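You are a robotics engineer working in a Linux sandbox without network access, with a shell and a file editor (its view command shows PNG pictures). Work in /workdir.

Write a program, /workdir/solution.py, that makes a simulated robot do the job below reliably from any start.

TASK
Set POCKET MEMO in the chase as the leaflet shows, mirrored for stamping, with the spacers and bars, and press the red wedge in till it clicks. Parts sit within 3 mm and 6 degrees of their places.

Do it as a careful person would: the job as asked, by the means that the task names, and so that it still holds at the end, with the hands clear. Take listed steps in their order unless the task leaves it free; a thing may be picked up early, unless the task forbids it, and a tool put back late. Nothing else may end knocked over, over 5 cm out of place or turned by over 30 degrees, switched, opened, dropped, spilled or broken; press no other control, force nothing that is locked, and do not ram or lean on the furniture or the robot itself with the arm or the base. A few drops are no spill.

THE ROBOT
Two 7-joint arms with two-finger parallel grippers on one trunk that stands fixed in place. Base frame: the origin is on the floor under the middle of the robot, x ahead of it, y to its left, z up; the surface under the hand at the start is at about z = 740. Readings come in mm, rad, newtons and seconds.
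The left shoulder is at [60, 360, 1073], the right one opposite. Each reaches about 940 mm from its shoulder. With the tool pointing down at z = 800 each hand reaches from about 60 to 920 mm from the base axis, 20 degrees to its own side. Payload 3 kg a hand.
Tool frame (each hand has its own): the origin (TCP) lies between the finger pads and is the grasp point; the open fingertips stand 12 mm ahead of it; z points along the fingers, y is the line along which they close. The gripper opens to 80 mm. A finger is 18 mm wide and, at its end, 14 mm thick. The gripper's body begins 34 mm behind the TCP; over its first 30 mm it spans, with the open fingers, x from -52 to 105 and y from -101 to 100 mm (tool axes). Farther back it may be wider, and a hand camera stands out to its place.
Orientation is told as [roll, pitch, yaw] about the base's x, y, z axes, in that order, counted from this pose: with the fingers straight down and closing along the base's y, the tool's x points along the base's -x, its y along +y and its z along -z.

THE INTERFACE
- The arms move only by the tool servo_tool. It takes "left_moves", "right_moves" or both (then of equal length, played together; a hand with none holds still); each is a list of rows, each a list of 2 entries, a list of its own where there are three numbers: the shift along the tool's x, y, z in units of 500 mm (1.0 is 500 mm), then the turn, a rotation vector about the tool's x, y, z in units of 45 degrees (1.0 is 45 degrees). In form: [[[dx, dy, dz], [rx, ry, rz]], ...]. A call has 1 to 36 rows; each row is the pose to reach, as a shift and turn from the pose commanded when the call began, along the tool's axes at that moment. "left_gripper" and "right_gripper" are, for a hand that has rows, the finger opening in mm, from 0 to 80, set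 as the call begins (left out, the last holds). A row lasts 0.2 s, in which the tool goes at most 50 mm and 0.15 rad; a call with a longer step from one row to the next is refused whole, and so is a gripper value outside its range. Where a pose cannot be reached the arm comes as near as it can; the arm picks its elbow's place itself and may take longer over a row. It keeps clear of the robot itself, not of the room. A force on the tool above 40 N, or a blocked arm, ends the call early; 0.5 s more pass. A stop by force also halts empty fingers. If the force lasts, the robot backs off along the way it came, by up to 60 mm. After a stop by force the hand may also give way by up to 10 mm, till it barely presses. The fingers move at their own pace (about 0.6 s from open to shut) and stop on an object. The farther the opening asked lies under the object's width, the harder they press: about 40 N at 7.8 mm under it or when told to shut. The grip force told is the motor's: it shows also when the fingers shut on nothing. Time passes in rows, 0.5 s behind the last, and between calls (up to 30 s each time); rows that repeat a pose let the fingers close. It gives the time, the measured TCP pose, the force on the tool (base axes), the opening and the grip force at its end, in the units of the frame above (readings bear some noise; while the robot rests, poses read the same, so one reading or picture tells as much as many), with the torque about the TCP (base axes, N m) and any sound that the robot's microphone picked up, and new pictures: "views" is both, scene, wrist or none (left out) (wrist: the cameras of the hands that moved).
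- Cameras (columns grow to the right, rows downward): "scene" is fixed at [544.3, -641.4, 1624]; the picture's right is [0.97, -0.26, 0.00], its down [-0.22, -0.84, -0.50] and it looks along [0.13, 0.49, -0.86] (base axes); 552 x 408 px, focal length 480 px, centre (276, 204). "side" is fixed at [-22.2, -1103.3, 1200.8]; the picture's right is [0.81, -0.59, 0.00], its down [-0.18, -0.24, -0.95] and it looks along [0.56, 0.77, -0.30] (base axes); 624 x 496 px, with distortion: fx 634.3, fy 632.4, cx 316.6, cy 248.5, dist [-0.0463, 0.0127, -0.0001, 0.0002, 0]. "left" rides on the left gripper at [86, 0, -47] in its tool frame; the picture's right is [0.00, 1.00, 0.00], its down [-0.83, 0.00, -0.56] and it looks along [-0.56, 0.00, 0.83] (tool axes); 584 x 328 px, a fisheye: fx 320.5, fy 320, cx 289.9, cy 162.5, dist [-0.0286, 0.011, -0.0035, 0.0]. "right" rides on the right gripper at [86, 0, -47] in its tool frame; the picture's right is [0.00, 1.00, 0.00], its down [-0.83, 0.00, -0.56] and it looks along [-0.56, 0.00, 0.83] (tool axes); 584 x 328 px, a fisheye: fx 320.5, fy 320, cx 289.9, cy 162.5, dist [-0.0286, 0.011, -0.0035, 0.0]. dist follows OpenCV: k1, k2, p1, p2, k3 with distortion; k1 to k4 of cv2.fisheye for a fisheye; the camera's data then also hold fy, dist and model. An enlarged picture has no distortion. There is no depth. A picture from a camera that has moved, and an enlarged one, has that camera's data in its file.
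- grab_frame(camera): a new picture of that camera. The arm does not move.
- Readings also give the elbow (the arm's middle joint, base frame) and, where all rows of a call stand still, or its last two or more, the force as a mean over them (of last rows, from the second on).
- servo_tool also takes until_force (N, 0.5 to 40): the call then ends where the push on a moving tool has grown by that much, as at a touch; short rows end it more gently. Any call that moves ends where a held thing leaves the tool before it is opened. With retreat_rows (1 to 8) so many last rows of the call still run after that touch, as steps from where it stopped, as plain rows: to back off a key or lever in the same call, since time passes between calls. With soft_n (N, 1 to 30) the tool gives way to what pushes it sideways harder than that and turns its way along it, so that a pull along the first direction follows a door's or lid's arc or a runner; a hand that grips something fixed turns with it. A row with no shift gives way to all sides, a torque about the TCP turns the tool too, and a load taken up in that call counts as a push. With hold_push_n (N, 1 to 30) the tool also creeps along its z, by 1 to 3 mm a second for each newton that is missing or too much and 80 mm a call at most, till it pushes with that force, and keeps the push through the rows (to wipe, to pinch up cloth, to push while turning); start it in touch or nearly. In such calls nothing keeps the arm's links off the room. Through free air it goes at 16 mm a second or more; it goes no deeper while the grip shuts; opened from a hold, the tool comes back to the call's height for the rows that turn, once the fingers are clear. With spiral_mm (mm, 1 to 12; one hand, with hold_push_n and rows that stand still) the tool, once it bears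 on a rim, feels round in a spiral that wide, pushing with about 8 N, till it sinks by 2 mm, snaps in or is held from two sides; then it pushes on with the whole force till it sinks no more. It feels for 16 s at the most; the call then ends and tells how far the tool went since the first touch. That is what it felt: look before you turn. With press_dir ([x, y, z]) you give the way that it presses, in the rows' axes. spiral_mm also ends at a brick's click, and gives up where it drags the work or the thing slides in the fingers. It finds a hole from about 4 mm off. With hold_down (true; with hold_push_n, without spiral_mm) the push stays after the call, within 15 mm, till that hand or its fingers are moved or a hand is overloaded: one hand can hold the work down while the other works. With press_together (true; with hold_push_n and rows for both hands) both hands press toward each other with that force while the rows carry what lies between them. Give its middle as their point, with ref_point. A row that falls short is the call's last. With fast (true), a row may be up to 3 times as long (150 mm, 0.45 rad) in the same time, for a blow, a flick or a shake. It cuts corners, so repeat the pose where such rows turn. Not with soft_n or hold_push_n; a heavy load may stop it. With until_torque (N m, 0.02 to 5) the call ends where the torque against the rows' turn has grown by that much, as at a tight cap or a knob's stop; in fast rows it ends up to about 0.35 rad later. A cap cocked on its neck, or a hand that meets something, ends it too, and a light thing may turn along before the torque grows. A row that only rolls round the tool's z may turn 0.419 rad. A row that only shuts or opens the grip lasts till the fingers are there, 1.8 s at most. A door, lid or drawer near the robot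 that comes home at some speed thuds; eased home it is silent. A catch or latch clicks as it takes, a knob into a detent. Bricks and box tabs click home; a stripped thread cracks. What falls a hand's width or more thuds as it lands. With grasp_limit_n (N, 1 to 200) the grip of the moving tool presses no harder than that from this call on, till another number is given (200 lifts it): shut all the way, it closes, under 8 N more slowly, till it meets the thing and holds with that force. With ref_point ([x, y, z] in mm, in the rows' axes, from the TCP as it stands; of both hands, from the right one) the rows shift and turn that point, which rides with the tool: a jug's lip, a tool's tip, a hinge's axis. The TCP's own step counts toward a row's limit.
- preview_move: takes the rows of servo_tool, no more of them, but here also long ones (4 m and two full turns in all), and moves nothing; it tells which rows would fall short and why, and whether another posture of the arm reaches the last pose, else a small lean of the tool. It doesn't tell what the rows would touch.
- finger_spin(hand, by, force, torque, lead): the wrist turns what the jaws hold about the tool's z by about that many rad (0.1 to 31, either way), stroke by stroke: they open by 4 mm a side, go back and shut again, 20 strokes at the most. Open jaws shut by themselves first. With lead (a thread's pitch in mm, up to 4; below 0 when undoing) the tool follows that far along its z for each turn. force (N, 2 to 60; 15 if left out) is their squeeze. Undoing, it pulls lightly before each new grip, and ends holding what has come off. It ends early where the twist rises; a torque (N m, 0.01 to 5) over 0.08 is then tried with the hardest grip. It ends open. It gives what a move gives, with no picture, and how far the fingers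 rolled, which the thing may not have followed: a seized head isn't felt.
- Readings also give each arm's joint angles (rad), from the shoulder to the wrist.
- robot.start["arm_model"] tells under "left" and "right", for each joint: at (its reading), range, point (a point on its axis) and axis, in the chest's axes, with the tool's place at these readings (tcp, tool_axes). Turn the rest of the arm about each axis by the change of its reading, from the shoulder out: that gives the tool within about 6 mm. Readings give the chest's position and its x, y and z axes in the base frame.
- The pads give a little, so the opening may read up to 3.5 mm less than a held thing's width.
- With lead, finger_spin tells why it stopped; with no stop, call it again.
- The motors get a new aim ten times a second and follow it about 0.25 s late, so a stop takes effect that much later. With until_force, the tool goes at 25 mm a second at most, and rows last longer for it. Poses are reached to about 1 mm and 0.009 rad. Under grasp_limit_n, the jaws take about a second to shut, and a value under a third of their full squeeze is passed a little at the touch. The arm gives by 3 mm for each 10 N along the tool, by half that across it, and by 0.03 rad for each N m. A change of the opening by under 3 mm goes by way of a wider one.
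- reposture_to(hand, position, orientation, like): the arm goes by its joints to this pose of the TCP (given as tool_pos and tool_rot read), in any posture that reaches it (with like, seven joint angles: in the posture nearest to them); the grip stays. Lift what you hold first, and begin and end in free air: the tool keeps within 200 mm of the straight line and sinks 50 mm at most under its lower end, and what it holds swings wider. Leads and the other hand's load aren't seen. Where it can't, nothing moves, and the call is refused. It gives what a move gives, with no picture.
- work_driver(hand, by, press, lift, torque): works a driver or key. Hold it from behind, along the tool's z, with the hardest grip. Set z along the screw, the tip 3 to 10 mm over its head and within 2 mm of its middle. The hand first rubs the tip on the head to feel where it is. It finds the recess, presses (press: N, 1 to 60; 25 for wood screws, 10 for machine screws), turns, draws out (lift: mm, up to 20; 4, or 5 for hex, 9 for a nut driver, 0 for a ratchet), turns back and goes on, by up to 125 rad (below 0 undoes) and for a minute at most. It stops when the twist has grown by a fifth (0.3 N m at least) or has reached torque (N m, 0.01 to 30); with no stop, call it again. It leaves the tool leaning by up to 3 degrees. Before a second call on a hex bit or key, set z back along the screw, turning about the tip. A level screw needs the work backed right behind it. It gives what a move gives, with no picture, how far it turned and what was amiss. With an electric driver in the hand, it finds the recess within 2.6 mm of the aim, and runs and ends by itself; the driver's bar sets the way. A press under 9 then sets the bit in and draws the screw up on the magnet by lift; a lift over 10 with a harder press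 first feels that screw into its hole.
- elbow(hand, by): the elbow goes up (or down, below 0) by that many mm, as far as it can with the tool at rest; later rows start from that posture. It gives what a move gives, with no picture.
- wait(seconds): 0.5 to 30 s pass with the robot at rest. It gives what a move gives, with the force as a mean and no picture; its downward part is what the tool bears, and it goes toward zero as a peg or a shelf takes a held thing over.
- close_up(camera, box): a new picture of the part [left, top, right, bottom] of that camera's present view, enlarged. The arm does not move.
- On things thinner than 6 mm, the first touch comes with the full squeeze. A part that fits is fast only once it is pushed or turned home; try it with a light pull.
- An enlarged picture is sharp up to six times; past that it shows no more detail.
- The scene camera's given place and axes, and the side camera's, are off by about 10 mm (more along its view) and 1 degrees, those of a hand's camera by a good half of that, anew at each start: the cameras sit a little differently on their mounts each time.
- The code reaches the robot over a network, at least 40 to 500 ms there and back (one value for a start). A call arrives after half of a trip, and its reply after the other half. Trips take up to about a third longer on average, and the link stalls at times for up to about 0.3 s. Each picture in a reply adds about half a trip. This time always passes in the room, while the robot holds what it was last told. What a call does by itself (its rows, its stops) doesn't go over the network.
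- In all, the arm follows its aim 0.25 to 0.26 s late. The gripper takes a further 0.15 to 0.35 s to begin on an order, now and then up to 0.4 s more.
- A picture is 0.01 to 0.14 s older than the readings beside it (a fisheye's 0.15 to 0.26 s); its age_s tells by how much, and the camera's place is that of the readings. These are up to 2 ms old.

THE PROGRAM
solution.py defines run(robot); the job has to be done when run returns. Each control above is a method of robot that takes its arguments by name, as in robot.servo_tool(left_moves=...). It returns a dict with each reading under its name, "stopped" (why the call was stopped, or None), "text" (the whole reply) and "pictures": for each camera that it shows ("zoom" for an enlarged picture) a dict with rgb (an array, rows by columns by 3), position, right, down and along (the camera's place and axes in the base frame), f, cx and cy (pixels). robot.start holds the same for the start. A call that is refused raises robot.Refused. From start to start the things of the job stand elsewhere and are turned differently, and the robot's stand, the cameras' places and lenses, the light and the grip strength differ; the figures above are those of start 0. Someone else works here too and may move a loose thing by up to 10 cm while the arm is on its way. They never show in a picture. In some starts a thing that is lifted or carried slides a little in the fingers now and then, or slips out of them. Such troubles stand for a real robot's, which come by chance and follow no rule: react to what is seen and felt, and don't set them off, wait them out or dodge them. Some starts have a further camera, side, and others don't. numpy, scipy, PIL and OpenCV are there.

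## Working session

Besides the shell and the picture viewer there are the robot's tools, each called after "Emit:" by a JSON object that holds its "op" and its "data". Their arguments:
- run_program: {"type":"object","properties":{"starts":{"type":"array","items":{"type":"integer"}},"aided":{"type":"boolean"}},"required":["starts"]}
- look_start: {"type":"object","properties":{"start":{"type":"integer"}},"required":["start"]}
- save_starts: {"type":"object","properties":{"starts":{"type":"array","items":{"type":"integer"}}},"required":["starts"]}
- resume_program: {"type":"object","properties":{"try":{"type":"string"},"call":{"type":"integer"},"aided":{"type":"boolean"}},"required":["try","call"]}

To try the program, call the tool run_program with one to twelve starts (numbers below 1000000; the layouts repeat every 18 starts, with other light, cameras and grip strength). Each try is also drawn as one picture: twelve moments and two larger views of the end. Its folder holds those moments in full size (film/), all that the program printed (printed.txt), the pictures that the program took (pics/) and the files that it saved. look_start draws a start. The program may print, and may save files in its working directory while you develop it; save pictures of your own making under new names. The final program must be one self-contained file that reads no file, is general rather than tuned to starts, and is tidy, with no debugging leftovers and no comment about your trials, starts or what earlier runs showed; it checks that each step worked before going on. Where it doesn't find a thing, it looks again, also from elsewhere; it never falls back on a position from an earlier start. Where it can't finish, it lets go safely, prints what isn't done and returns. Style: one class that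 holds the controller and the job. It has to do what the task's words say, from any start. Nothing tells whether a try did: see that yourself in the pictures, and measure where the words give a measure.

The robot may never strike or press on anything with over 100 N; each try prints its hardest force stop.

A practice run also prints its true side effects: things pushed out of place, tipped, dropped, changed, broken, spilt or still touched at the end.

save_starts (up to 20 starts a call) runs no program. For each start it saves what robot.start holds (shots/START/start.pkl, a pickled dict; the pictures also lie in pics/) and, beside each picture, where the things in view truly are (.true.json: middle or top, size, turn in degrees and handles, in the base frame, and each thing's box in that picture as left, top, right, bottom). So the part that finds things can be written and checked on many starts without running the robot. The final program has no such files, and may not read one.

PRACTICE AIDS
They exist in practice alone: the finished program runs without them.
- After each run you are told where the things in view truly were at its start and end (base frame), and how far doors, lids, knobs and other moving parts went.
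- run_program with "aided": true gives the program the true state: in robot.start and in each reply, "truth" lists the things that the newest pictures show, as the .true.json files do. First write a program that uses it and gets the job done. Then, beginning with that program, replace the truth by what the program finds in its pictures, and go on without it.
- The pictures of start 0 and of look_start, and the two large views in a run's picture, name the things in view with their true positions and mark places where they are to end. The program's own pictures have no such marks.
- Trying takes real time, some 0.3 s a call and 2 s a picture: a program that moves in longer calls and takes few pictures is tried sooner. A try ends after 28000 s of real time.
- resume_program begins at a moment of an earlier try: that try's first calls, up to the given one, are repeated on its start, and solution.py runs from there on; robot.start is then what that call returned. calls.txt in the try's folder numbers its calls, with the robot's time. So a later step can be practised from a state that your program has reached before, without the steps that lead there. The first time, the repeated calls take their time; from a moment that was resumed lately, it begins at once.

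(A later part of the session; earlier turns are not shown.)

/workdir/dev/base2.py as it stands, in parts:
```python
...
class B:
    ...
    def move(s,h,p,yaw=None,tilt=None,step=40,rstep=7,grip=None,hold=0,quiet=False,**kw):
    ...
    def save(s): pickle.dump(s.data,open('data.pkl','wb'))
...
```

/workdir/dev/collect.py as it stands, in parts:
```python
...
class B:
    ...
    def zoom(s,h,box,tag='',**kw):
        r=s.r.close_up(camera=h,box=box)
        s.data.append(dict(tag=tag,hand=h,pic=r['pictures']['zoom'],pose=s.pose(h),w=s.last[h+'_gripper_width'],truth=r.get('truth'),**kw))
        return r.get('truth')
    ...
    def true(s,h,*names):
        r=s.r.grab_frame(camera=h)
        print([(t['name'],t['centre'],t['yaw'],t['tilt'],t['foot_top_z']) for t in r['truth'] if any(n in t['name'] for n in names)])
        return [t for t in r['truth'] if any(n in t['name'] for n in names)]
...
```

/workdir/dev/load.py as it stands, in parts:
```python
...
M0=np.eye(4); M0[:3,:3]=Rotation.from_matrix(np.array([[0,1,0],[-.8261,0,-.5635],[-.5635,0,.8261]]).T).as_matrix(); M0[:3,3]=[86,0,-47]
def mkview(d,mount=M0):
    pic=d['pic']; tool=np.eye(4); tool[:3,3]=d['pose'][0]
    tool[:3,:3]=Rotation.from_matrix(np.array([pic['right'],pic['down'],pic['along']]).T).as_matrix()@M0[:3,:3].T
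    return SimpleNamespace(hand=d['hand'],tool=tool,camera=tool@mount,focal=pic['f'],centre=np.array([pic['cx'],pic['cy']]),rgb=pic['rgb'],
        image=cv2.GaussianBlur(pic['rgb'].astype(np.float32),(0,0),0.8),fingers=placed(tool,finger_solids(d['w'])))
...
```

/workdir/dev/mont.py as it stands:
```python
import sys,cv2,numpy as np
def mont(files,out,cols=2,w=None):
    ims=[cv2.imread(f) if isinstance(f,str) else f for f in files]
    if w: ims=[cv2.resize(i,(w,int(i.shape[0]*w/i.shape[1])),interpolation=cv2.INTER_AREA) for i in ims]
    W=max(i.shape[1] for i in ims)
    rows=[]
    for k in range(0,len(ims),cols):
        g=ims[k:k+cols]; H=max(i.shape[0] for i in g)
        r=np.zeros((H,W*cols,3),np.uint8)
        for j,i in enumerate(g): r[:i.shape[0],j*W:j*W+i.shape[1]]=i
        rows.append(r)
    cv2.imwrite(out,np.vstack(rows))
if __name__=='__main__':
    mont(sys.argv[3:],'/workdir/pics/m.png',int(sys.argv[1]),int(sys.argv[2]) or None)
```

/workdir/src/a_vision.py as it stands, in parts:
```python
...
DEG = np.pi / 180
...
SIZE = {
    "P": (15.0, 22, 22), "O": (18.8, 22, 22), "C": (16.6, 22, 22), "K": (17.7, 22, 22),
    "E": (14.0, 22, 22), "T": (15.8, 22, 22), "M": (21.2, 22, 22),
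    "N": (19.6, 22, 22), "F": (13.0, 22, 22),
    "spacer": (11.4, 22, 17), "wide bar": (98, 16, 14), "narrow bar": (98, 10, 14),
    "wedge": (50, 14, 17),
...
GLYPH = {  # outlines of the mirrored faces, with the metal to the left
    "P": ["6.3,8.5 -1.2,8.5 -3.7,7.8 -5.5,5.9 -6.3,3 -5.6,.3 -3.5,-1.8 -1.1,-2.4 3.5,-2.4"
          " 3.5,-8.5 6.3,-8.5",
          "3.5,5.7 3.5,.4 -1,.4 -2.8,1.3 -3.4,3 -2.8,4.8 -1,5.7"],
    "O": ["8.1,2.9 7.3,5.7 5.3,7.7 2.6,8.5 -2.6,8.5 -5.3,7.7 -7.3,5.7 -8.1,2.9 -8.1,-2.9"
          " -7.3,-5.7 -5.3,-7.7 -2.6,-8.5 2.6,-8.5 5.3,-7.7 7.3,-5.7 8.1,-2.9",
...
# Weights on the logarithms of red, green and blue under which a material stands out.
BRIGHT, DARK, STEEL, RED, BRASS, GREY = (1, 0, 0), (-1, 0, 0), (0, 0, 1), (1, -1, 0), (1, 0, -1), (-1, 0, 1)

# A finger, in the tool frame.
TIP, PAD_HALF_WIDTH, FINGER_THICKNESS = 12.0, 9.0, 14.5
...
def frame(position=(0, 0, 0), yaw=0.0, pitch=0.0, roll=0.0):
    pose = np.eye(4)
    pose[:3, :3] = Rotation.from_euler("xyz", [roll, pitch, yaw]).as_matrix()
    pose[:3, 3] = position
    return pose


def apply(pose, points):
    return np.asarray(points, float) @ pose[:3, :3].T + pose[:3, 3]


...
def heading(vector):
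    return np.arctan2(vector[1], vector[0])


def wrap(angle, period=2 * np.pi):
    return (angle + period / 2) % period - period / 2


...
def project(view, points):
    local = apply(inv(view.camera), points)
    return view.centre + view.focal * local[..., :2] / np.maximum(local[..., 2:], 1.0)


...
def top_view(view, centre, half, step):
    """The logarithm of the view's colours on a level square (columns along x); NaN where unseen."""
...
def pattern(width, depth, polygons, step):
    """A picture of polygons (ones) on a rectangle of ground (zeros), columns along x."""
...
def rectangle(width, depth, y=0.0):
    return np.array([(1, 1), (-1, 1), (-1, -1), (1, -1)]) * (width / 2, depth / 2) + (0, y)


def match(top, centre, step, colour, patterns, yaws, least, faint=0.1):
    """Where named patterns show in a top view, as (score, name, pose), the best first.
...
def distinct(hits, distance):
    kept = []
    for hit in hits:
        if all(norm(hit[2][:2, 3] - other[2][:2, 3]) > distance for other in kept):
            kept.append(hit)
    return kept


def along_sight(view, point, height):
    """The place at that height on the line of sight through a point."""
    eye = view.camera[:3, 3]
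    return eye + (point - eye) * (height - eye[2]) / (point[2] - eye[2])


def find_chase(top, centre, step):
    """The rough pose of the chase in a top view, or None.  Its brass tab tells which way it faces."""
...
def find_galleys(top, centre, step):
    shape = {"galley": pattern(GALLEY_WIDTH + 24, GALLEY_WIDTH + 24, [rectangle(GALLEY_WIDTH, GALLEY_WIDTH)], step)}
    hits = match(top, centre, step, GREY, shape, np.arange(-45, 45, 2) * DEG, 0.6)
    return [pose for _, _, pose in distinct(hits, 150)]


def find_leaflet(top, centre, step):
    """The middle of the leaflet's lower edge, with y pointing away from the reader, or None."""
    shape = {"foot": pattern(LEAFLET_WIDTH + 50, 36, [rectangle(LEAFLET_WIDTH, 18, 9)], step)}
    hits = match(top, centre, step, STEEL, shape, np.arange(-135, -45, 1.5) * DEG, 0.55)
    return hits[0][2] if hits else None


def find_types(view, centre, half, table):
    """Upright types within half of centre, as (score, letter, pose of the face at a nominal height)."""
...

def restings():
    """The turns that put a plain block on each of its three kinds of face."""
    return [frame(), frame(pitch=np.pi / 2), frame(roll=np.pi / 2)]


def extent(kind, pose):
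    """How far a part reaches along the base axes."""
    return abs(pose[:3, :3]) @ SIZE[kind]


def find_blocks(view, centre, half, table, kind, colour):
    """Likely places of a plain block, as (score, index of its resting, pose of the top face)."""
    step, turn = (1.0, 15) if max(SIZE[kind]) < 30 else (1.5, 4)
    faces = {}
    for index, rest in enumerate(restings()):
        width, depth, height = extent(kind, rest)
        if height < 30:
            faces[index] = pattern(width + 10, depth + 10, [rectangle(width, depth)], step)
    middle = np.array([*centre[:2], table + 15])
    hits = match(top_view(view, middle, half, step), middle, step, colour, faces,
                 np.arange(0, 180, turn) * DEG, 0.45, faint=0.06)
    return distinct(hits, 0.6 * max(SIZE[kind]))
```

View /workdir/start0/pics/000_scene.png

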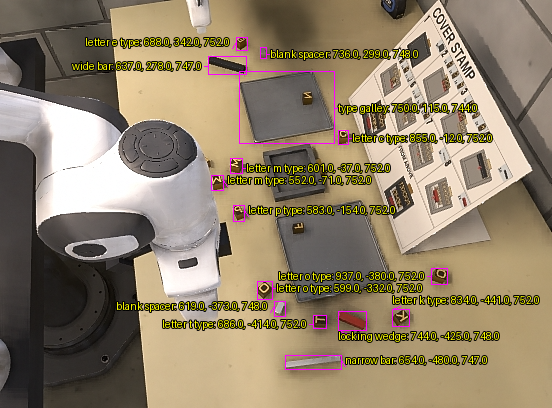

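```bash
cd /workdir && cat dev/glyph0.py | head -80; cat dev/t2.py; ls shots/0 shots/0/pics; python3 -c "
import json,glob
for f in sorted(glob.glob('shots/0/pics/*scene*.true.json')):
    for t in json.load(open(f)): print(t)
"
```

```text
from vis0 import *
from mont import mont
def rect(w,d,z,n=6):
    c=np.array([[w/2,d/2,z],[-w/2,d/2,z],[-w/2,-d/2,z],[w/2,-d/2,z]])
    return np.array([[c[i]+(c[(i+1)%4]-c[i])*t,c[i]+(c[(i+1)%4]-c[i])*(t+.88/n)] for i in range(4) for t in .06+np.arange(n)*.88/n])
def rectify(v,pose,half,res):
    g=np.arange(-half,half+res/2,res); X,Y=np.meshgrid(g,-g)
    q=v.proj(place(pose,np.stack([X,Y,0*X],-1))).astype(np.float32)
    return cv2.remap(v.rgb,q[...,0],q[...,1],cv2.INTER_CUBIC)
def calib(V,c):
    E0=np.r_[rect(123,109,0),rect(99,85,0)]; obs=[]
    for v in V:
        im=rectify(v,[*c,0],110,1).astype(np.float32)+10; f=np.log(im[...,2]/im[...,0])-.5*np.log(im[...,1]); f[im[...,0]==10]=np.percentile(f,20)
        t=np.zeros((135,121),np.float32); t[6:-6,6:-6]=1
        l=cv2.minMaxLoc(cv2.matchTemplate(f,t,cv2.TM_CCOEFF))[3]
        P=place([c[0]+l[0]+60-110,c[1]-(l[1]+67-110),759,-np.pi/2],E0); a,b=v.proj(P[:,0]),v.proj(P[:,1]); d=b-a
        obs.append(((a+b)/2,np.c_[-d[:,1],d[:,0]]/np.linalg.norm(d,axis=1)[:,None],np.ones(len(a))))
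    x=np.r_[np.zeros(6),c,-np.pi/2]
    for it,r in enumerate((30,25,15,10,8,5,4,3,3,3)):
        if it:
            obs=[]
            for v in V:
                E=place(x[6:],E0); o=measure(v.set(x),E[:,0],E[:,1],r); ok=o[2]
                if it<5:
                    d=E[:,1]-E[:,0]; ok=ok&(((v.p-E.mean(1))[:,:2]*np.c_[d[:,1],-d[:,0]]).sum(1)<0)&(np.arange(48)<24)
                obs.append((o[0],o[1],ok))
        def res(x):
            P=place(x[6:],E0).mean(1)
            return np.r_[np.concatenate([((v.set(x).proj(P)-q)*n).sum(1)*ok for v,(q,n,ok) in zip(V,obs)]),x[:3]*.2,x[3:6]*50,(x[8]-759)]
        x=least_squares(res,x,loss='cauchy',f_scale=r/6).x
    print(x,np.median(abs(res(x)[res(x)!=0])))
    return x
if __name__=='__main__':
  W=dict(p=15,o=19,c=17,k=18,e=14,t=16,m=21,n=20,f=13); G={}; dims={}
  for run in ('007_start12','007_start13','007_start7'):
    D=pickle.load(open(f'/workdir/runs/{run}/data.pkl','rb'))
    c=np.mean([t['centre'] for t in D[-1]['things'] if 'galley' in t['name']],axis=0)+[-30,0,15]
    print([(t['centre'],t['size'],t['yaw']) for t in D[-1]['things'] if 'leaflet' in t['name']])
    M={h:calib([View(d['pic']) for d in D if d['tag']=='chase' and d['hand']==h],c) for h in ('left','right')}
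    for d in D:
        if d['tag']!='piece' or 'letter' not in d['thing']['name']: continue
        t=d['thing']; L=t['name'][7]; v=View(d['pic']).set(M[d['hand']])
        z=t['foot_top_z'][0]; x=np.array([*t['centre'][:2],np.radians(t['yaw']),W[L],22])
        G.setdefault(L,[]).append((v,[x[0],x[1],z+23.2,x[2]]))
  pickle.dump(G,open('G.pkl','wb'))
  mont([rectify(*G[L][i],14,.15)[:,:,::-1] for i in range(3) for L in W],'/workdir/pics/m.png',9)
from load import *
D=pickle.load(open(f'/workdir/runs/007_start7/data.pkl','rb'))
c=np.mean([t['centre'] for t in D[-1]['things'] if 'galley' in t['name']],axis=0)+[-27,0,4]
ims=[]
for v in [mkview(d) for d in D if d['tag']=='chase' and d['hand']=='left']:
    rs=[fit([v],'chase',frame(c+[0,0,z],-np.pi/2),reach=20,slack=(5,.02)) for z in (-12,-6,0,6,12)]
    print([(r.pose[:3,3].round(),round(r.share,2)) for r in rs],c)
shots/0:
pics
start.pkl

shots/0/pics:
000_left.json
000_left.png
000_left.true.json
000_right.json
000_right.png
000_right.true.json
000_scene.json
000_scene.png
000_scene.true.json
000_side.json
000_side.png
000_side.true.json
time_s
things
```

```bash
cd /workdir/dev && cat > t2.py <<'E'
from load import *
ims=[]
for run,h in (('007_start7','left'),('007_start12','right')):
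    D=pickle.load(open(f'/workdir/runs/{run}/data.pkl','rb'))
    c=np.mean([t['centre'] for t in D[-1]['things'] if 'galley' in t['name']],axis=0)+[-27,0,4]
    for v in [mkview(d) for d in D if d['tag']=='chase' and d['hand']==h]:
        p=find_chase(top_view(v,c,130,2),c,2)
        print(run,h,None if p is None else (p[:3,3].round(),heading(p[:,0])/DEG))
        ims.append(v.rgb[:,:,::-1])
mont(ims,'/workdir/pics/m.png',5,300)
E
python3 t2.py; cat mont.py
```

```text
007_start7 left (array([564., -23., 748.]), np.float64(-90.00000000000003))
007_start7 left (array([568., -21., 748.]), np.float64(-90.00000000000003))
007_start7 left (array([574., -40., 748.]), np.float64(180.0))
007_start7 left (array([574.,  -7., 748.]), np.float64(-3.0000000000000058))
007_start7 left (array([576., -32., 748.]), np.float64(-90.00000000000003))
007_start12 right (array([580., -37., 748.]), np.float64(180.0))
007_start12 right (array([582., -39., 748.]), np.float64(180.0))
007_start12 right (array([564.,  -1., 748.]), np.float64(0.0))
007_start12 right (array([564., -37., 748.]), np.float64(180.0))
007_start12 right (array([562., -37., 748.]), np.float64(-90.00000000000003))
import sys,cv2,numpy as np
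def mont(files,out,cols=2,w=None):
    ims=[cv2.imread(f) if isinstance(f,str) else f for f in files]
    if w: ims=[cv2.resize(i,(w,int(i.shape[0]*w/i.shape[1])),interpolation=cv2.INTER_AREA) for i in ims]
    W=max(i.shape[1] for i in ims)
    rows=[]
    for k in range(0,len(ims),cols):
        g=ims[k:k+cols]; H=max(i.shape[0] for i in g)
        r=np.zeros((H,W*cols,3),np.uint8)
        for j,i in enumerate(g): r[:i.shape[0],j*W:j*W+i.shape[1]]=i
        rows.append(r)
    cv2.imwrite(out,np.vstack(rows))
if __name__=='__main__':
    mont(sys.argv[3:],'/workdir/pics/m.png',int(sys.argv[1]),int(sys.argv[2]) or None)
```

View /workdir/pics/m.png

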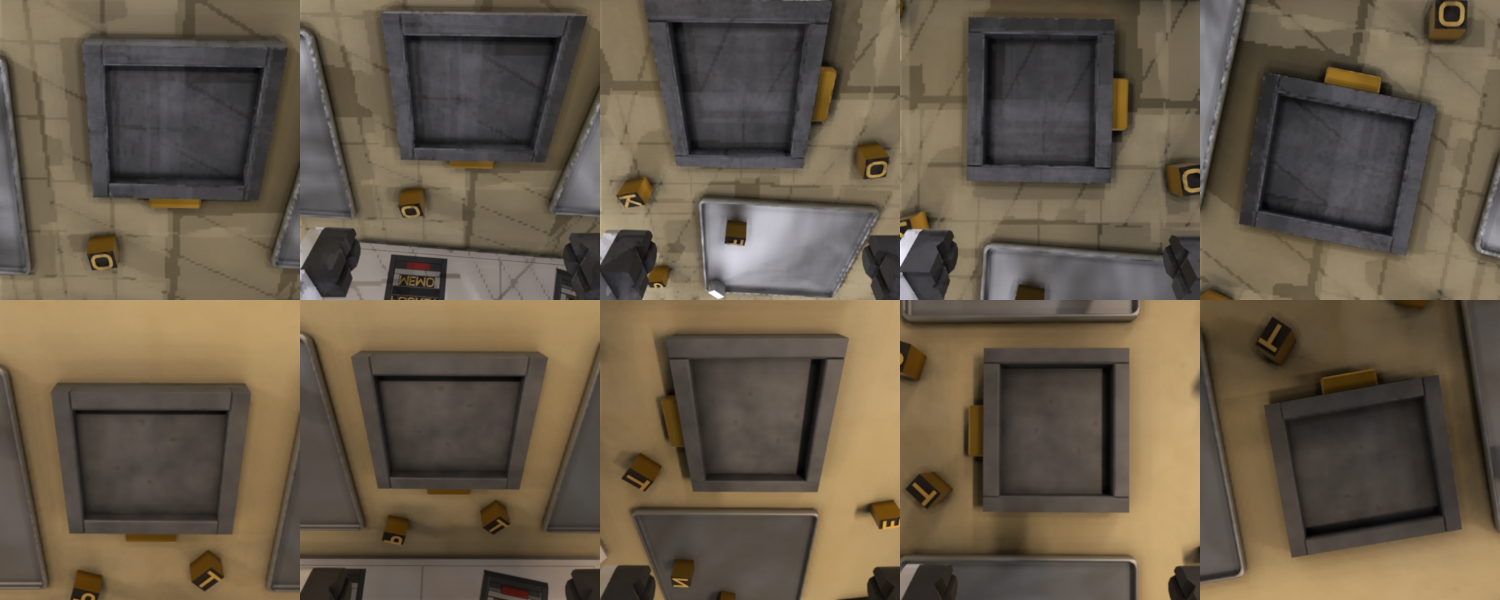

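```bash
cd /workdir && ls runs/008_start21/pics | head -30; cat runs/008_start21/pics/$(ls runs/008_start21/pics | grep zoom.json | head -1); echo; python3 -c "
import json,glob
for f in sorted(glob.glob('shots/0/pics/*scene*.true.json')):
    for t in json.load(open(f))['things'][:4]: print(t)
"; head -12 runs/008_start21/calls.txt | cut -c1-200; ls runs/008_start21
```

```text
000_left.json
000_left.png
000_right.json
000_right.png
000_scene.json
000_scene.png
000_side.json
000_side.png
005_zoom.json
005_zoom.png
007_zoom.json
007_zoom.png
010_zoom.json
010_zoom.png
012_zoom.json
012_zoom.png
016_zoom.json
016_zoom.png
019_zoom.json
019_zoom.png
021_zoom.json
021_zoom.png
024_zoom.json
024_zoom.png
028_zoom.json
028_zoom.png
030_zoom.json
030_zoom.png
033_zoom.json
033_zoom.png
{"position": [510.5, -469.8, 1129.4], "right": [-0.0013, 1.0, -0.004], "down": [1.0, 0.0013, 0.0051], "along": [0.0051, -0.004, -1.0], "f": 457.3, "cx": 291.6, "cy": 288.5, "age_s": 0.203}
{'name': 'letter p type', 'centre': [583.0, -154.0, 752.0], 'size': [15.0, 22.0, 23.0], 'yaw': 12.0, 'tilt': 0, 'foot_top_z': [740.0, 763.0], 'box': [233, 205, 244, 221]}
{'name': 'letter o type', 'centre': [937.0, -380.0, 752.0], 'size': [19.0, 22.0, 23.0], 'yaw': -124.0, 'tilt': 0, 'foot_top_z': [740.0, 763.0], 'box': [431, 268, 447, 284]}
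{'name': 'letter c type', 'centre': [855.0, -12.0, 752.0], 'size': [17.0, 22.0, 23.0], 'yaw': 173.0, 'tilt': 0, 'foot_top_z': [740.0, 763.0], 'box': [338, 130, 348, 144]}
{'name': 'letter k type', 'centre': [834.0, -441.0, 752.0], 'size': [18.0, 22.0, 23.0], 'yaw': -73.0, 'tilt': 0, 'foot_top_z': [740.0, 763.0], 'box': [392, 309, 409, 326]}
1 2.5 s servo_tool
2 4.4 s servo_tool
3 6.8 s servo_tool
4 7.2 s close_up
5 10.3 s servo_tool
6 10.7 s close_up
7 13.2 s servo_tool
8 13.6 s close_up
9 16.9 s servo_tool
10 17.3 s close_up
11 20.2 s servo_tool
12 22.7 s servo_tool
calls.txt
film
film.png
pics
printed.txt
solution.py
```

```bash
cd /workdir/dev && cat >> load.py <<'E'
import json
NAME={'blank spacer':'spacer','locking wedge':'wedge','wide bar':'wide bar','narrow bar':'narrow bar',**{f'letter {c.lower()} type':c for c in GLYPH}}
def jview(f,w=80):
    j=json.load(open(f)); j['rgb']=cv2.imread(f[:-4]+'png')[:,:,::-1].copy()
    R=Rotation.from_matrix(np.array([j['right'],j['down'],j['along']]).T).as_matrix()@M0[:3,:3].T
    return mkview(dict(pic=j,pose=(np.array(j['position'])-R@M0[:3,3],R),hand='',w=w))
def truth(start):
    T=[]
    for f in glob.glob(f'/workdir/shots/{start%18}/pics/*.true.json'):
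        for t in json.load(open(f))['things']:
            if not any(t['name']==u['name'] and norm(np.subtract(t['centre'],u['centre']))<8 for u in T): T.append(t)
    return T
RUNS=sorted(glob.glob('/workdir/runs/00[78]_*'))
def survey(run): return [jview(f) for f in sorted(glob.glob(run+'/pics/*zoom.json'))[:8]]
E
cat > t3.py <<'E'
from load import *
import warnings; warnings.simplefilter('ignore')
ims=[]
for run in RUNS:
    V=survey(run); T=truth(int(run.split('start')[1])); t0=time.time()
    c=np.array([700,-30,745.]); top=np.nanmedian([top_view(v,c,690,3) for v in V],axis=0)
    ch=find_chase(top,c,3); gs=find_galleys(top,c,3); lf=find_leaflet(top,c,3)
    f=lambda p:None if p is None else (*p[:2,3].round().astype(int).tolist(),round(heading(p[:,0])/DEG))
    print(run[-11:],f(ch),[f(g) for g in gs],f(lf),round(time.time()-t0,1))
    print('     ',[(t['name'][-7:],*map(int,t['centre'][:2]),int(t['yaw'])) for t in T if any(k in t['name'] for k in('chase','galley','leaflet'))])
    ims.append(np.nan_to_num(np.exp(top)-12).clip(0,255).astype(np.uint8)[::-1,70:-50,::-1].copy())
mont(ims,'/workdir/pics/m.png',5)
E
python3 t3.py
```

```text
007_start12 (576, -21, -90) [(594, 171, -1), (606, -210, 1)] None 1.2
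      []
007_start13 (566, -78, -90) [(595, -276, -1), (596, 105, -1)] (743, -78, -88) 1.1
      [(' galley', 600, 109, -90)]
/007_start7 (566, -30, -90) [(612, -246, -3), (606, 163, -3)] (1153, -346, -90) 1.4
      []
/007_start8 (668, -27, -90) [(705, -223, 1)] (313, 400, -90) 1.2
      [(' galley', 713, 181, -91)]
008_start18 (722, -81, -90) [(751, -280, 1), (749, 118, -1)] (364, 355, -90) 1.3
      [(' galley', 750, 115, -90)]
008_start19 (620, -138, -90) [(667, -314, 1), (646, 64, 1)] (817, -110, -84) 1.2
      [(' galley', 652, 58, -90)]
008_start20 (618, 21, -90) [(642, -172, -1), (649, 214, 1)] (809, 124, -99) 1.3
      [(' galley', 650, 215, -90)]
008_start21 (624, -75, -90) [(655, -272, 1), (642, 121, 1)] (828, -50, -104) 1.4
      []
008_start22 (624, -120, -90) [(652, -316, -1), (649, 70, 1)] (790, -30, -93) 1.4
      []
008_start23 (674, -30, -90) [(694, 182, 7), (709, -260, -1)] (313, -194, -90) 1.3
      [(' galley', 689, 184, -84)]
008_start24 (672, 21, -90) [(700, 218, -1), (716, -163, 1)] (319, 304, -90) 1.3
      [(' galley', 700, 215, -90)]
008_start26 (668, -36, -90) [(705, 175, -1), (699, -230, 1)] (301, 289, -90) 1.2
      [(' galley', 713, 181, -91)]
008_start28 (668, 78, -90) [(700, -128, -1), (708, 269, 1)] (316, -365, -90) 1.4
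      []
008_start29 (570, 75, -90) [(599, 270, -1), (612, -123, -5)] (766, 136, -93) 1.1
      [('e chase', 577, 70, -90)]
```

View /workdir/pics/m.png

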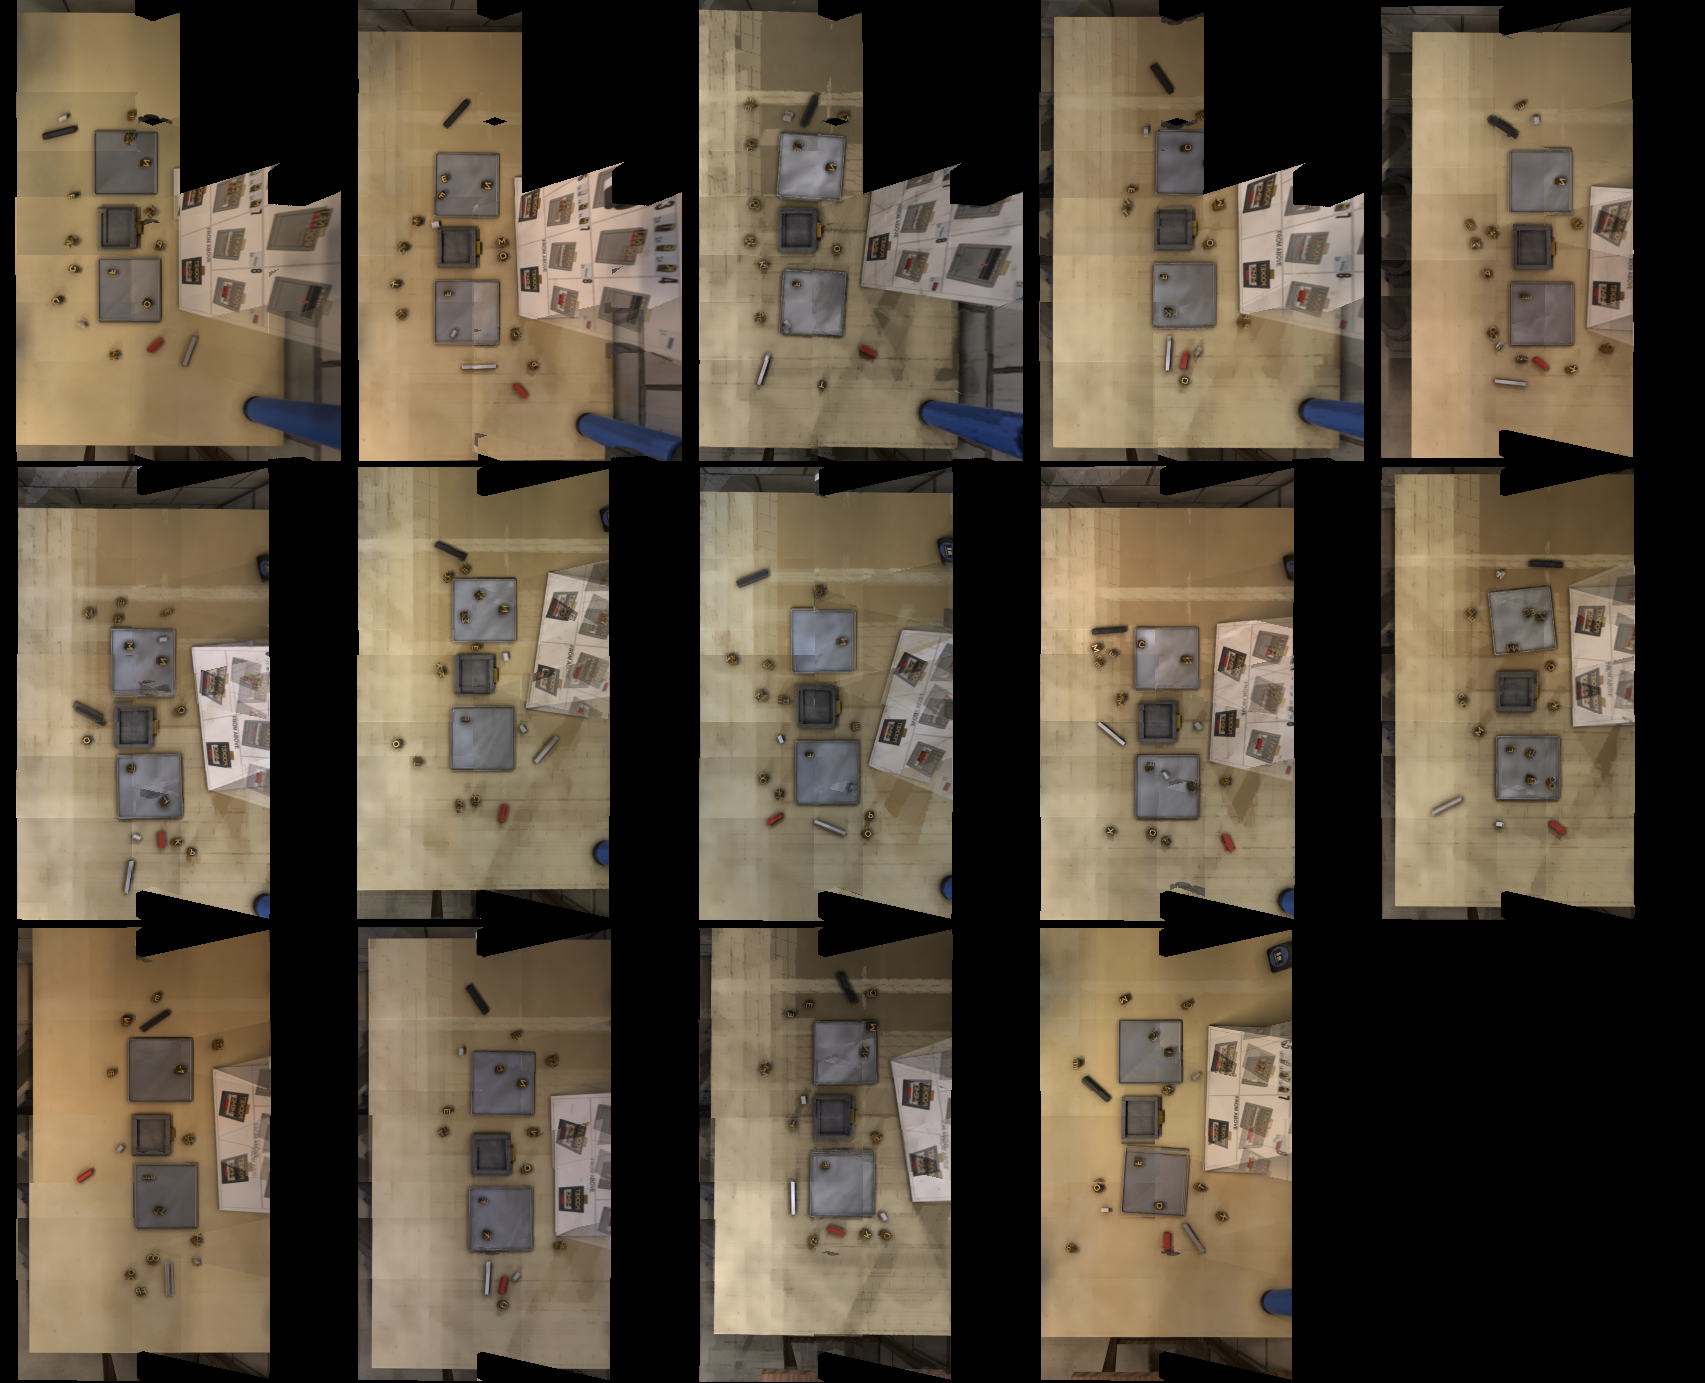

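```bash
cd /workdir/dev && cat > t4.py <<'E'
from load import *
import warnings; warnings.simplefilter('ignore')
for run in RUNS[4:]:
    V=survey(run); T=truth(int(run.split('start')[1])); t0=time.time()
    H=[]
    for v in V:
        e=v.camera[:3,3]; ray=v.camera[:3,:3]@[*((292-v.centre)/v.focal),1]; c=along_sight(v,e+ray,750)
        H+=[(s,n,p) for s,n,p in find_types(v,c,270,740)]
    H=distinct(sorted(H,key=lambda h:-h[0]),25)
    out=[];used=set()
    for t in T:
        if NAME.get(t['name']) in GLYPH:
            m=[i for i,h in enumerate(H) if norm(h[2][:2,3]-t['centre'][:2])<28]
            used|=set(m)
            out.append(NAME[t['name']]+':'+(','.join(f'{H[i][1]}{H[i][0]*100:.0f}/{wrap(heading(H[i][2][:,0])-t["yaw"]*DEG)/DEG:.0f}' for i in m) or 'MISS'))
    print(run[-7:],round(time.time()-t0),' '.join(out),'| extra',' '.join(f'{h[1]}{h[0]*100:.0f}@{h[2][0,3]:.0f},{h[2][1,3]:.0f}' for i,h in enumerate(H) if i not in used))
E
python3 t4.py; python3 -c "
from load import *
for s in range(18):
    T=truth(s); print(s,len([t for t in T if t['name'] in NAME]),[(t['name'],t['centre'],t['tilt'],t['foot_top_z']) for t in T if t['name'] in NAME and (t['tilt'] or t['foot_top_z'][0] not in (740,744))])
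"
```

```text
start18 13 P:P81/-2 O:MISS C:C79/-3 K:K83/-2 E:E81/-1 T:T88/-2 M:M82/-1 E:E86/-1 M:M81/-2 O:O78/177 | extra N88@804,117 F86@694,-227
start19 14 P:P89/0 O:O89/1 C:C81/-0 K:K91/-1 E:E78/-3 T:T92/0 M:M81/1 E:E87/0 M:M80/2 O:O86/-2 | extra N88@704,64 F86@608,-259
start20 14 P:P84/-1 O:O84/-2 C:C85/-3 K:K88/1 E:E87/1 T:T86/0 M:M88/0 E:E89/1 M:M88/1 O:O84/-179 | extra N92@704,214 F87@589,-115
start21 13 P:P90/0 O:O91/-180 C:C88/0 K:K85/2 E:E84/-1 T:T87/-1 M:M85/0 E:E92/-0 M:M84/1 O:O86/178 F:F87/0 | extra N93@701,121
start22 12 P:P86/1 O:O88/-180 C:C87/0 K:K89/-1 E:E87/-2 T:T93/2 M:M88/-1 E:E86/-0 M:M85/1 O:O90/-178 N:N92/1 | extra F87@596,-261
start23 14 P:P84/1 O:O89/-179 C:C82/1 K:K89/-1 E:E84/0 T:T90/2 M:M86/-1 E:E87/1 M:M89/0 O:O89/179 | extra F91@654,-203 N86@745,192
start24 12 P:P92/2 O:O89/1 C:C85/-2 K:K85/-3 E:E86/0 T:T92/0 M:M84/2 E:E90/-1 M:M87/-1 O:O84/-1 | extra F91@656,-107 N91@756,214
start26 12 P:P82/1 O:O91/-178 C:C92/-2 K:K92/0 E:E87/-1 T:T88/-1 M:M86/-2 E:E89/0 M:M87/-2 O:O87/1 | extra F92@643,-173 N92@758,175
start28 14 P:P84/2 O:O83/-179 C:C84/-4 K:K88/1 E:E85/1 T:T85/-2 M:M84/-1 E:E81/-4 M:M86/0 O:O85/178 F:F92/0 | extra N86@759,267
start29 11 P:P84/1 O:O86/-178 C:C91/1 K:K90/-1 E:E88/1 T:T91/1 M:M90/-1 E:E86/-2 M:M94/0 O:O94/-1 | extra N91@653,270 F89@561,-66
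0 15 []
1 15 []
2 15 []
3 16 []
4 16 []
5 15 []
6 15 []
7 16 []
8 15 []
9 15 []
10 16 []
11 15 []
12 16 []
13 15 [('blank spacer', [509.0, -9.0, 746.0], 90, [740.0, 751.0])]
14 15 []
15 16 []
16 15 []
17 15 []
```

```bash
cd /workdir/dev && cat > t5.py <<'E'
from load import *
import warnings; warnings.simplefilter('ignore')
COL={'spacer':STEEL,'narrow bar':STEEL,'wide bar':DARK,'wedge':RED}
for run in RUNS[4:]:
    V=survey(run); T=truth(int(run.split('start')[1])); t0=time.time()
    c=np.array([700,-30,745.]); top=np.nanmedian([top_view(v,c,690,3) for v in V],axis=0); ch=find_chase(top,c,3)
    out=[]
    for k,col in COL.items():
        H=[]
        for v in V:
            e=v.camera[:3,3]; ray=v.camera[:3,:3]@[*((292-v.centre)/v.focal),1]; c=along_sight(v,e+ray,750)
            H+=[h for h in find_blocks(v,c,290,740,k,col) if h[2][0,3]>330 and not(h[2][0,3]>ch[0,3]+165 and abs(h[2][1,3]-ch[1,3])<260)]
        H=distinct(sorted(H,key=lambda h:-h[0]),30)
        P=[t['centre'][:2] for t in T if NAME.get(t['name'])==k]
        out.append(k[:4]+f'[{len(H)}] '+' '.join(f'{i}:{h[0]*100:.0f}'+('*' if ok else '') for i,h in enumerate(H) for ok in [any(norm(h[2][:2,3]-p)<28 for p in P)] if ok or i<len(P)+1))
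    print(run[-7:],round(time.time()-t0),' | '.join(out))
E
python3 t5.py
```

```text
start18 7 spac[46] 0:90* 1:88* 2:75 | narr[35] 0:89* 1:75 | wide[45] 0:76 1:73 19:57* | wedg[3] 0:95* 1:63
start19 7 spac[86] 0:90* 1:90* 2:80 | narr[40] 0:88* 1:77 | wide[29] 0:84* 1:73 | wedg[5] 0:95* 1:60
start20 7 spac[70] 0:91* 1:89* 2:66 | narr[30] 0:73 1:66 | wide[26] 0:76* 1:67 | wedg[2] 0:96* 1:64
start21 8 spac[91] 0:87* 1:73 2:72 3:70* | narr[28] 0:86* 1:76 | wide[27] 0:82* 1:80 | wedg[6] 0:96* 1:57
start22 8 spac[91] 0:91* 1:91* 2:74 | narr[41] 0:92* 1:76 | wide[33] 0:89* 1:75 | wedg[4] 0:93* 1:67
start23 8 spac[79] 0:90* 1:90* 2:78 | narr[32] 0:86* 1:78 | wide[33] 0:79 1:74* | wedg[5] 0:95* 1:58
start24 7 spac[25] 0:80* 1:80* 2:73 | narr[21] 0:87* 1:70 | wide[24] 0:90* 1:69 | wedg[3] 0:94* 1:59
start26 7 spac[45] 0:89* 1:80* 2:79 | narr[26] 0:88* 1:75 | wide[29] 0:75 1:67* | wedg[4] 0:95* 1:63
start28 7 spac[101] 0:94* 1:90* 2:78 9:66* | narr[42] 0:94* 1:73 | wide[35] 0:76 1:74* | wedg[7] 0:96* 1:67
start29 7 spac[44] 0:82* 1:79 2:68 | narr[28] 0:77* 1:70 | wide[31] 0:73 1:69 2:69* | wedg[9] 0:72* 1:66
```

```bash
cd /workdir/dev && cat > t6.py <<'E'
from load import *
ims=[]
for kinds,half in ((('spacer',),30),(('narrow bar','wide bar'),70)):
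  for run in RUNS:
    V=survey(run); T=truth(int(run.split('start')[1]))
    for t in T:
        if NAME.get(t['name']) in kinds:
            v=min(V,key=lambda v:norm(project(v,np.array(t['centre']))-292))
            q=project(v,np.array(t['centre'])); s=half*v.focal/apply(inv(v.camera),t['centre'])[2]
            im=cv2.resize(cv2.getRectSubPix(v.rgb[:,:,::-1].copy(),(int(2*s),int(2*s)),tuple(q)),(130,130),interpolation=cv2.INTER_CUBIC)
            cv2.putText(im,run.split('start')[1],(2,12),0,.4,(0,0,255)); ims.append(im)
mont(ims,'/workdir/pics/m.png',10)
E
python3 t6.py
```

```text
(no output)
```

View /workdir/pics/m.png

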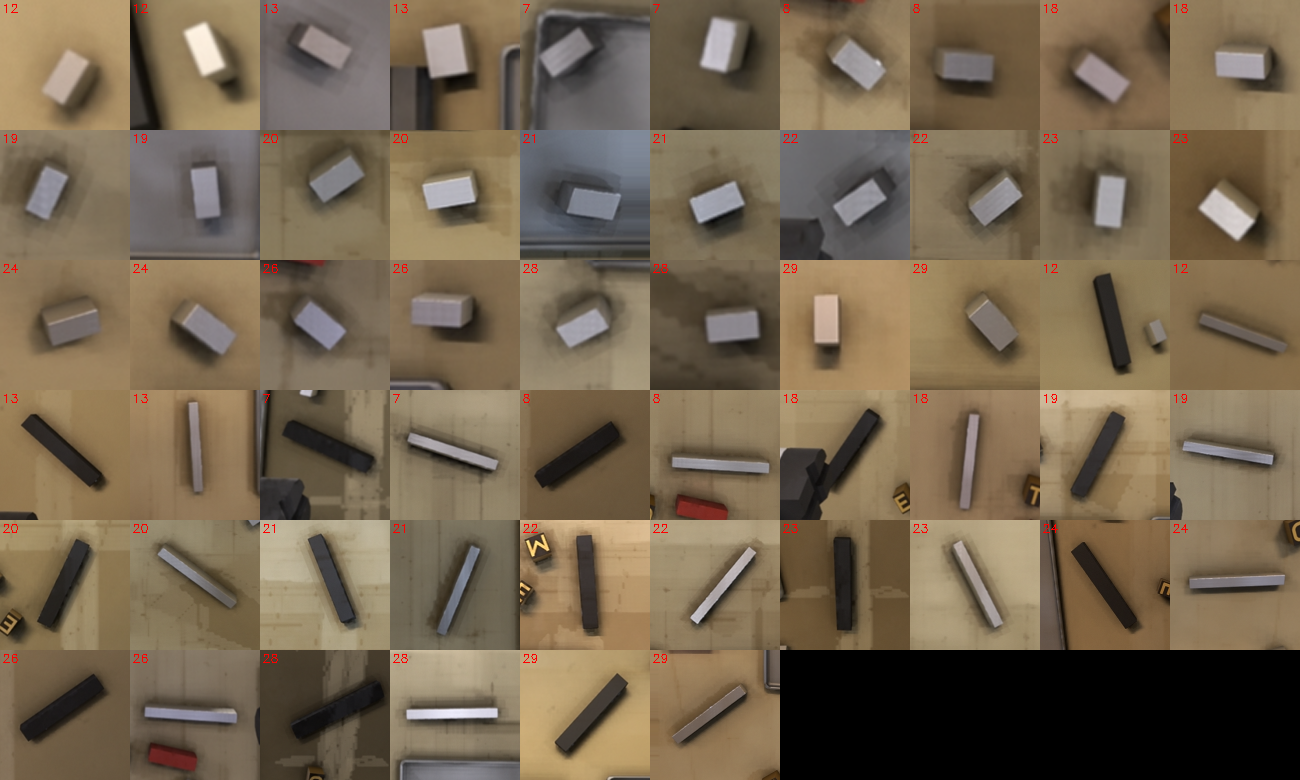

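```bash
cd /workdir && python3 - <<'E'
s=open('src/a_vision.py').read()
i=s.index('def find_blocks')
s=s[:i]+'''def find_blocks(view, centre, half, table, kind):
    """Likely places of a plain block, as (score, index of its resting, pose of the top face)."""
    step, turn = (1.0, 15) if max(SIZE[kind]) < 30 else (1.5, 4)
    middle = np.array([*centre[:2], table + 15])
    top = top_view(view, middle, half, step)
    sizes = {index: extent(kind, rest)[:2] for index, rest in enumerate(RESTINGS) if extent(kind, rest)[2] < 30}
    faces = {index: pattern(*size + 10, [rectangle(*size)], step) for index, size in sizes.items()}
    outward = np.array([(1, 0), (-1, 0)] + [(0, 1), (0, -1)] * 3)
    stations = outward / 2 + [(x, 0) for x in (0, 0, -0.3, -0.3, 0, 0, 0.3, 0.3)]
    hits = []
    for colour in COLOURS.get(kind, [BRASS]):
        image = cv2.GaussianBlur(top @ np.array(colour, np.float32), (3, 3), 0)
        for score, index, pose in match(top, middle, step, colour, faces, np.arange(0, 180, turn) * DEG, 0.4, 0.06):
            spots = stations * sizes[index] + np.array([-3, 2.5, 5, 9])[:, None, None] * outward
            pixels = (spots @ pose[:2, :2].T + pose[:2, 3] - middle[:2]) / step + (len(top) - 1) / 2
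            inside, *around = ndimage.map_coordinates(image, pixels.T[::-1], order=0, cval=np.nan).T
            least = np.min(inside - np.min(around, axis=0))
            if least > 0:
                hits.append((score * least / (least + 0.04), index, pose))
    return distinct(sorted(hits, key=lambda hit: -hit[0]), 0.3 * max(SIZE[kind]))
'''
s=s.replace('''def restings():
    """The turns that put a plain block on each of its three kinds of face."""
    return [frame(), frame(pitch=np.pi / 2), frame(roll=np.pi / 2)]


''','')
s=s.replace('''def apply(pose, points):''','''RESTINGS = [frame(), frame(pitch=np.pi / 2), frame(roll=np.pi / 2)]  # a block on its three kinds of face


def apply(pose, points):''')
s=s.replace('''(1, 0, -1), (-1, 0, 1)
''','''(1, 0, -1), (-1, 0, 1)
COLOURS = {"spacer": [STEEL, GREY], "narrow bar": [STEEL, GREY], "wide bar": [DARK], "wedge": [RED]}
''')
open('src/a_vision.py','w').write(s)
E
cd dev && sed -i 's/k,col) if/k) if/; s/ch\[0,3\]+165 and abs(h\[2\]\[1,3\]-ch\[1,3\])<260/ch[0,3]+225 and abs(h[2][1,3]-ch[1,3])<260/; s/RUNS\[4:\]/RUNS/' t5.py && python3 t5.py
```

```text
start12 11 spac[69] 0:85* 1:75* 2:73 | narr[39] 0:74* 1:74 | wide[52] 0:76* 1:57 | wedg[7] 0:89* 1:44
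start13 12 spac[95] 0:83* 1:80* 2:66 62:13* | narr[48] 0:79 1:78* | wide[49] 0:84* 1:54 | wedg[12] 0:91* 1:30
_start7 11 spac[173] 0:91* 1:84* 2:66 | narr[63] 0:82* 1:72 | wide[66] 0:69* 1:63 | wedg[5] 0:87* 1:53
_start8 12 spac[104] 0:81* 1:81* 2:53 | narr[44] 0:84* 1:68 11:25* | wide[36] 0:65* 1:64 | wedg[7] 0:88* 1:31
start18 10 spac[111] 0:83* 1:82* 2:67 | narr[45] 0:82* 1:53 | wide[50] 0:64 1:56 8:42* | wedg[8] 0:90* 1:43
start19 11 spac[145] 0:84* 1:83* 2:58 97:15* | narr[65] 0:83* 1:78 | wide[46] 0:80* 1:58 | wedg[10] 0:90* 1:28
start20 12 spac[115] 0:85* 1:84* 2:57 | narr[50] 0:77* 1:60 | wide[44] 0:73* 1:58 | wedg[6] 0:90* 1:34
start21 13 spac[135] 0:83* 1:68 2:55 19:39* | narr[64] 0:80* 1:73 | wide[43] 0:78* 1:69 | wedg[14] 0:90* 1:30
start22 11 spac[148] 0:85* 1:84* 2:66 | narr[60] 0:87* 1:76 | wide[49] 0:84* 1:57 | wedg[7] 0:86* 1:40
start23 11 spac[128] 0:87* 1:85* 2:67 | narr[57] 0:80* 1:71 | wide[49] 0:70* 1:69 | wedg[9] 0:88* 1:40
start24 11 spac[62] 0:80* 1:77* 2:50 | narr[20] 0:82* 1:72 | wide[37] 0:87* 1:54 | wedg[5] 0:89* 1:22
start26 10 spac[98] 0:84* 1:81* 2:67 | narr[38] 0:83* 1:66 | wide[43] 0:64* 1:60 | wedg[8] 0:89* 1:31
start28 11 spac[145] 0:89* 1:86* 2:56 3:49* | narr[58] 0:89* 1:67 | wide[57] 0:69* 1:64 | wedg[10] 0:91* 1:34
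start29 12 spac[81] 0:80* 1:76* 2:58 | narr[28] 0:70 1:70* | wide[51] 0:64* 1:47 | wedg[12] 0:35 1:31*
```

```bash
cd /workdir && cat dev/base2.py > solution.py && cat >> solution.py <<'E'
def run(robot):
    b=B(robot); h='right'
    def side(n):
        P=robot.start['pictures']['side']; q=np.array([P['right'],P['down'],P['along']])@(b.pose(h)[0]+[0,0,70]-P['position'])
        c=np.array([P['cx'],P['cy']])+P['f']*q[:2]/q[2]; s=150*P['f']/q[2]
        r=robot.close_up(camera='side',box=[c[0]-s,c[1]-s,c[0]+s,c[1]+s]); b.data.append((r['pictures']['zoom'],b.pose(h)))
    b.move(h,[520,-340,1060],-35,0,hold=3,quiet=True); side(0)
    b.move(h,[520,-340,1060],55,0,hold=3,quiet=True,grip=22); side(1)
    b.save()
    for rows in ([[[0,0,.2],[0,0,0]]],[[[0,0,.2],[0,0,0]],[[-1.4,0,.2],[0,0,0]]],[[[0,0,0],[0,0,-2]],[[0,0,0],[0,0,-3.9]]]):
        r=robot.preview_move(right_moves=rows); print({k:v for k,v in r.items() if k!='pictures'})
E
```

```text
(no output)
```

Emit:
{"op": "run_program", "data": {"starts": [0]}}

```text
start 0: the program crashed; ended at 3 s after 2 calls; force stops 0; side effects: none; picture: runs/009_start0/film.png
truly, at the start (base frame, mm): letter p type middle [583.0, -154.0, 752.0], turned 12.0 degrees; letter o type middle [937.0, -380.0, 752.0], turned -124.0 degrees; letter c type middle [855.0, -12.0, 752.0], turned 173.0 degrees; letter k type middle [834.0, -441.0, 752.0], turned -73.0 degrees; letter e type middle [535.0, -13.0, 752.0], turned 36.0 degrees; letter t type middle [686.0, -414.0, 752.0], turned 72.0 degrees; blank spacer middle [619.0, -373.0, 748.0], turned -37.0 degrees; letter m type middle [552.0, -71.0, 752.0], turned -179.0 degrees; letter e type middle [688.0, 342.0, 752.0], turned -59.0 degrees;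 letter m type middle [601.0, -37.0, 752.0], turned 62.0 degrees; letter o type middle [599.0, -332.0, 752.0], turned 123.0 degrees; blank spacer middle [736.0, 299.0, 748.0], turned 177.0 degrees; wide bar middle [637.0, 278.0, 747.0], turned 146.0 degrees; narrow bar middle [654.0, -480.0, 747.0], turned 174.0 degrees; locking wedge middle [744.0, -425.0, 748.0], turned -37.0 degrees; type galley middle [750.0, 115.0, 744.0], turned -90.0 degrees
truly, at the end (base frame, mm): letter p type middle [583.0, -154.0, 752.0], turned 12.0 degrees; letter o type middle [937.0, -380.0, 752.0], turned -124.0 degrees; letter c type middle [855.0, -12.0, 752.0], turned 173.0 degrees; letter k type middle [834.0, -441.0, 752.0], turned -73.0 degrees; letter e type middle [535.0, -13.0, 752.0], turned 36.0 degrees; letter t type middle [686.0, -414.0, 752.0], turned 72.0 degrees; blank spacer middle [619.0, -373.0, 748.0], turned -37.0 degrees; letter m type middle [552.0, -71.0, 752.0], turned -179.0 degrees; letter e type middle [688.0, 342.0, 752.0], turned -59.0 degrees; letter m type middle [601.0, -37.0, 752.0], turned 62.0 degrees; letter o type middle [599.0, -332.0, 752.0], turned 123.0 degrees; blank spacer middle [736.0, 299.0, 748.0], turned 177.0 degrees; wide bar middle [637.0, 278.0, 747.0], turned 146.0 degrees; narrow bar middle [654.0, -480.0, 747.0], turned 174.0 degrees; locking wedge middle [744.0, -425.0, 748.0], turned -37.0 degrees; type galley middle [750.0, 115.0, 744.0], turned -90.0 degrees
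Traceback (most recent call last):
  File "solution.py", line 64, in run
    b.move(h,[520,-340,1060],-35,0,hold=3,quiet=True); side(0)
                                                       ~~~~^^^
  File "solution.py", line 63, in side
    r=robot.close_up(camera='side',box=[c[0]-s,c[1]-s,c[0]+s,c[1]+s]); b.data.append((r['pictures']['zoom'],b.pose(h)))
Refused: -2.7992481427154985 is not a number from 0 to 496
```

```bash
cd /workdir && sed -i 's/\[520,-340,1060\]/[520,-340,930]/g' solution.py
```

```text
(no output)
```

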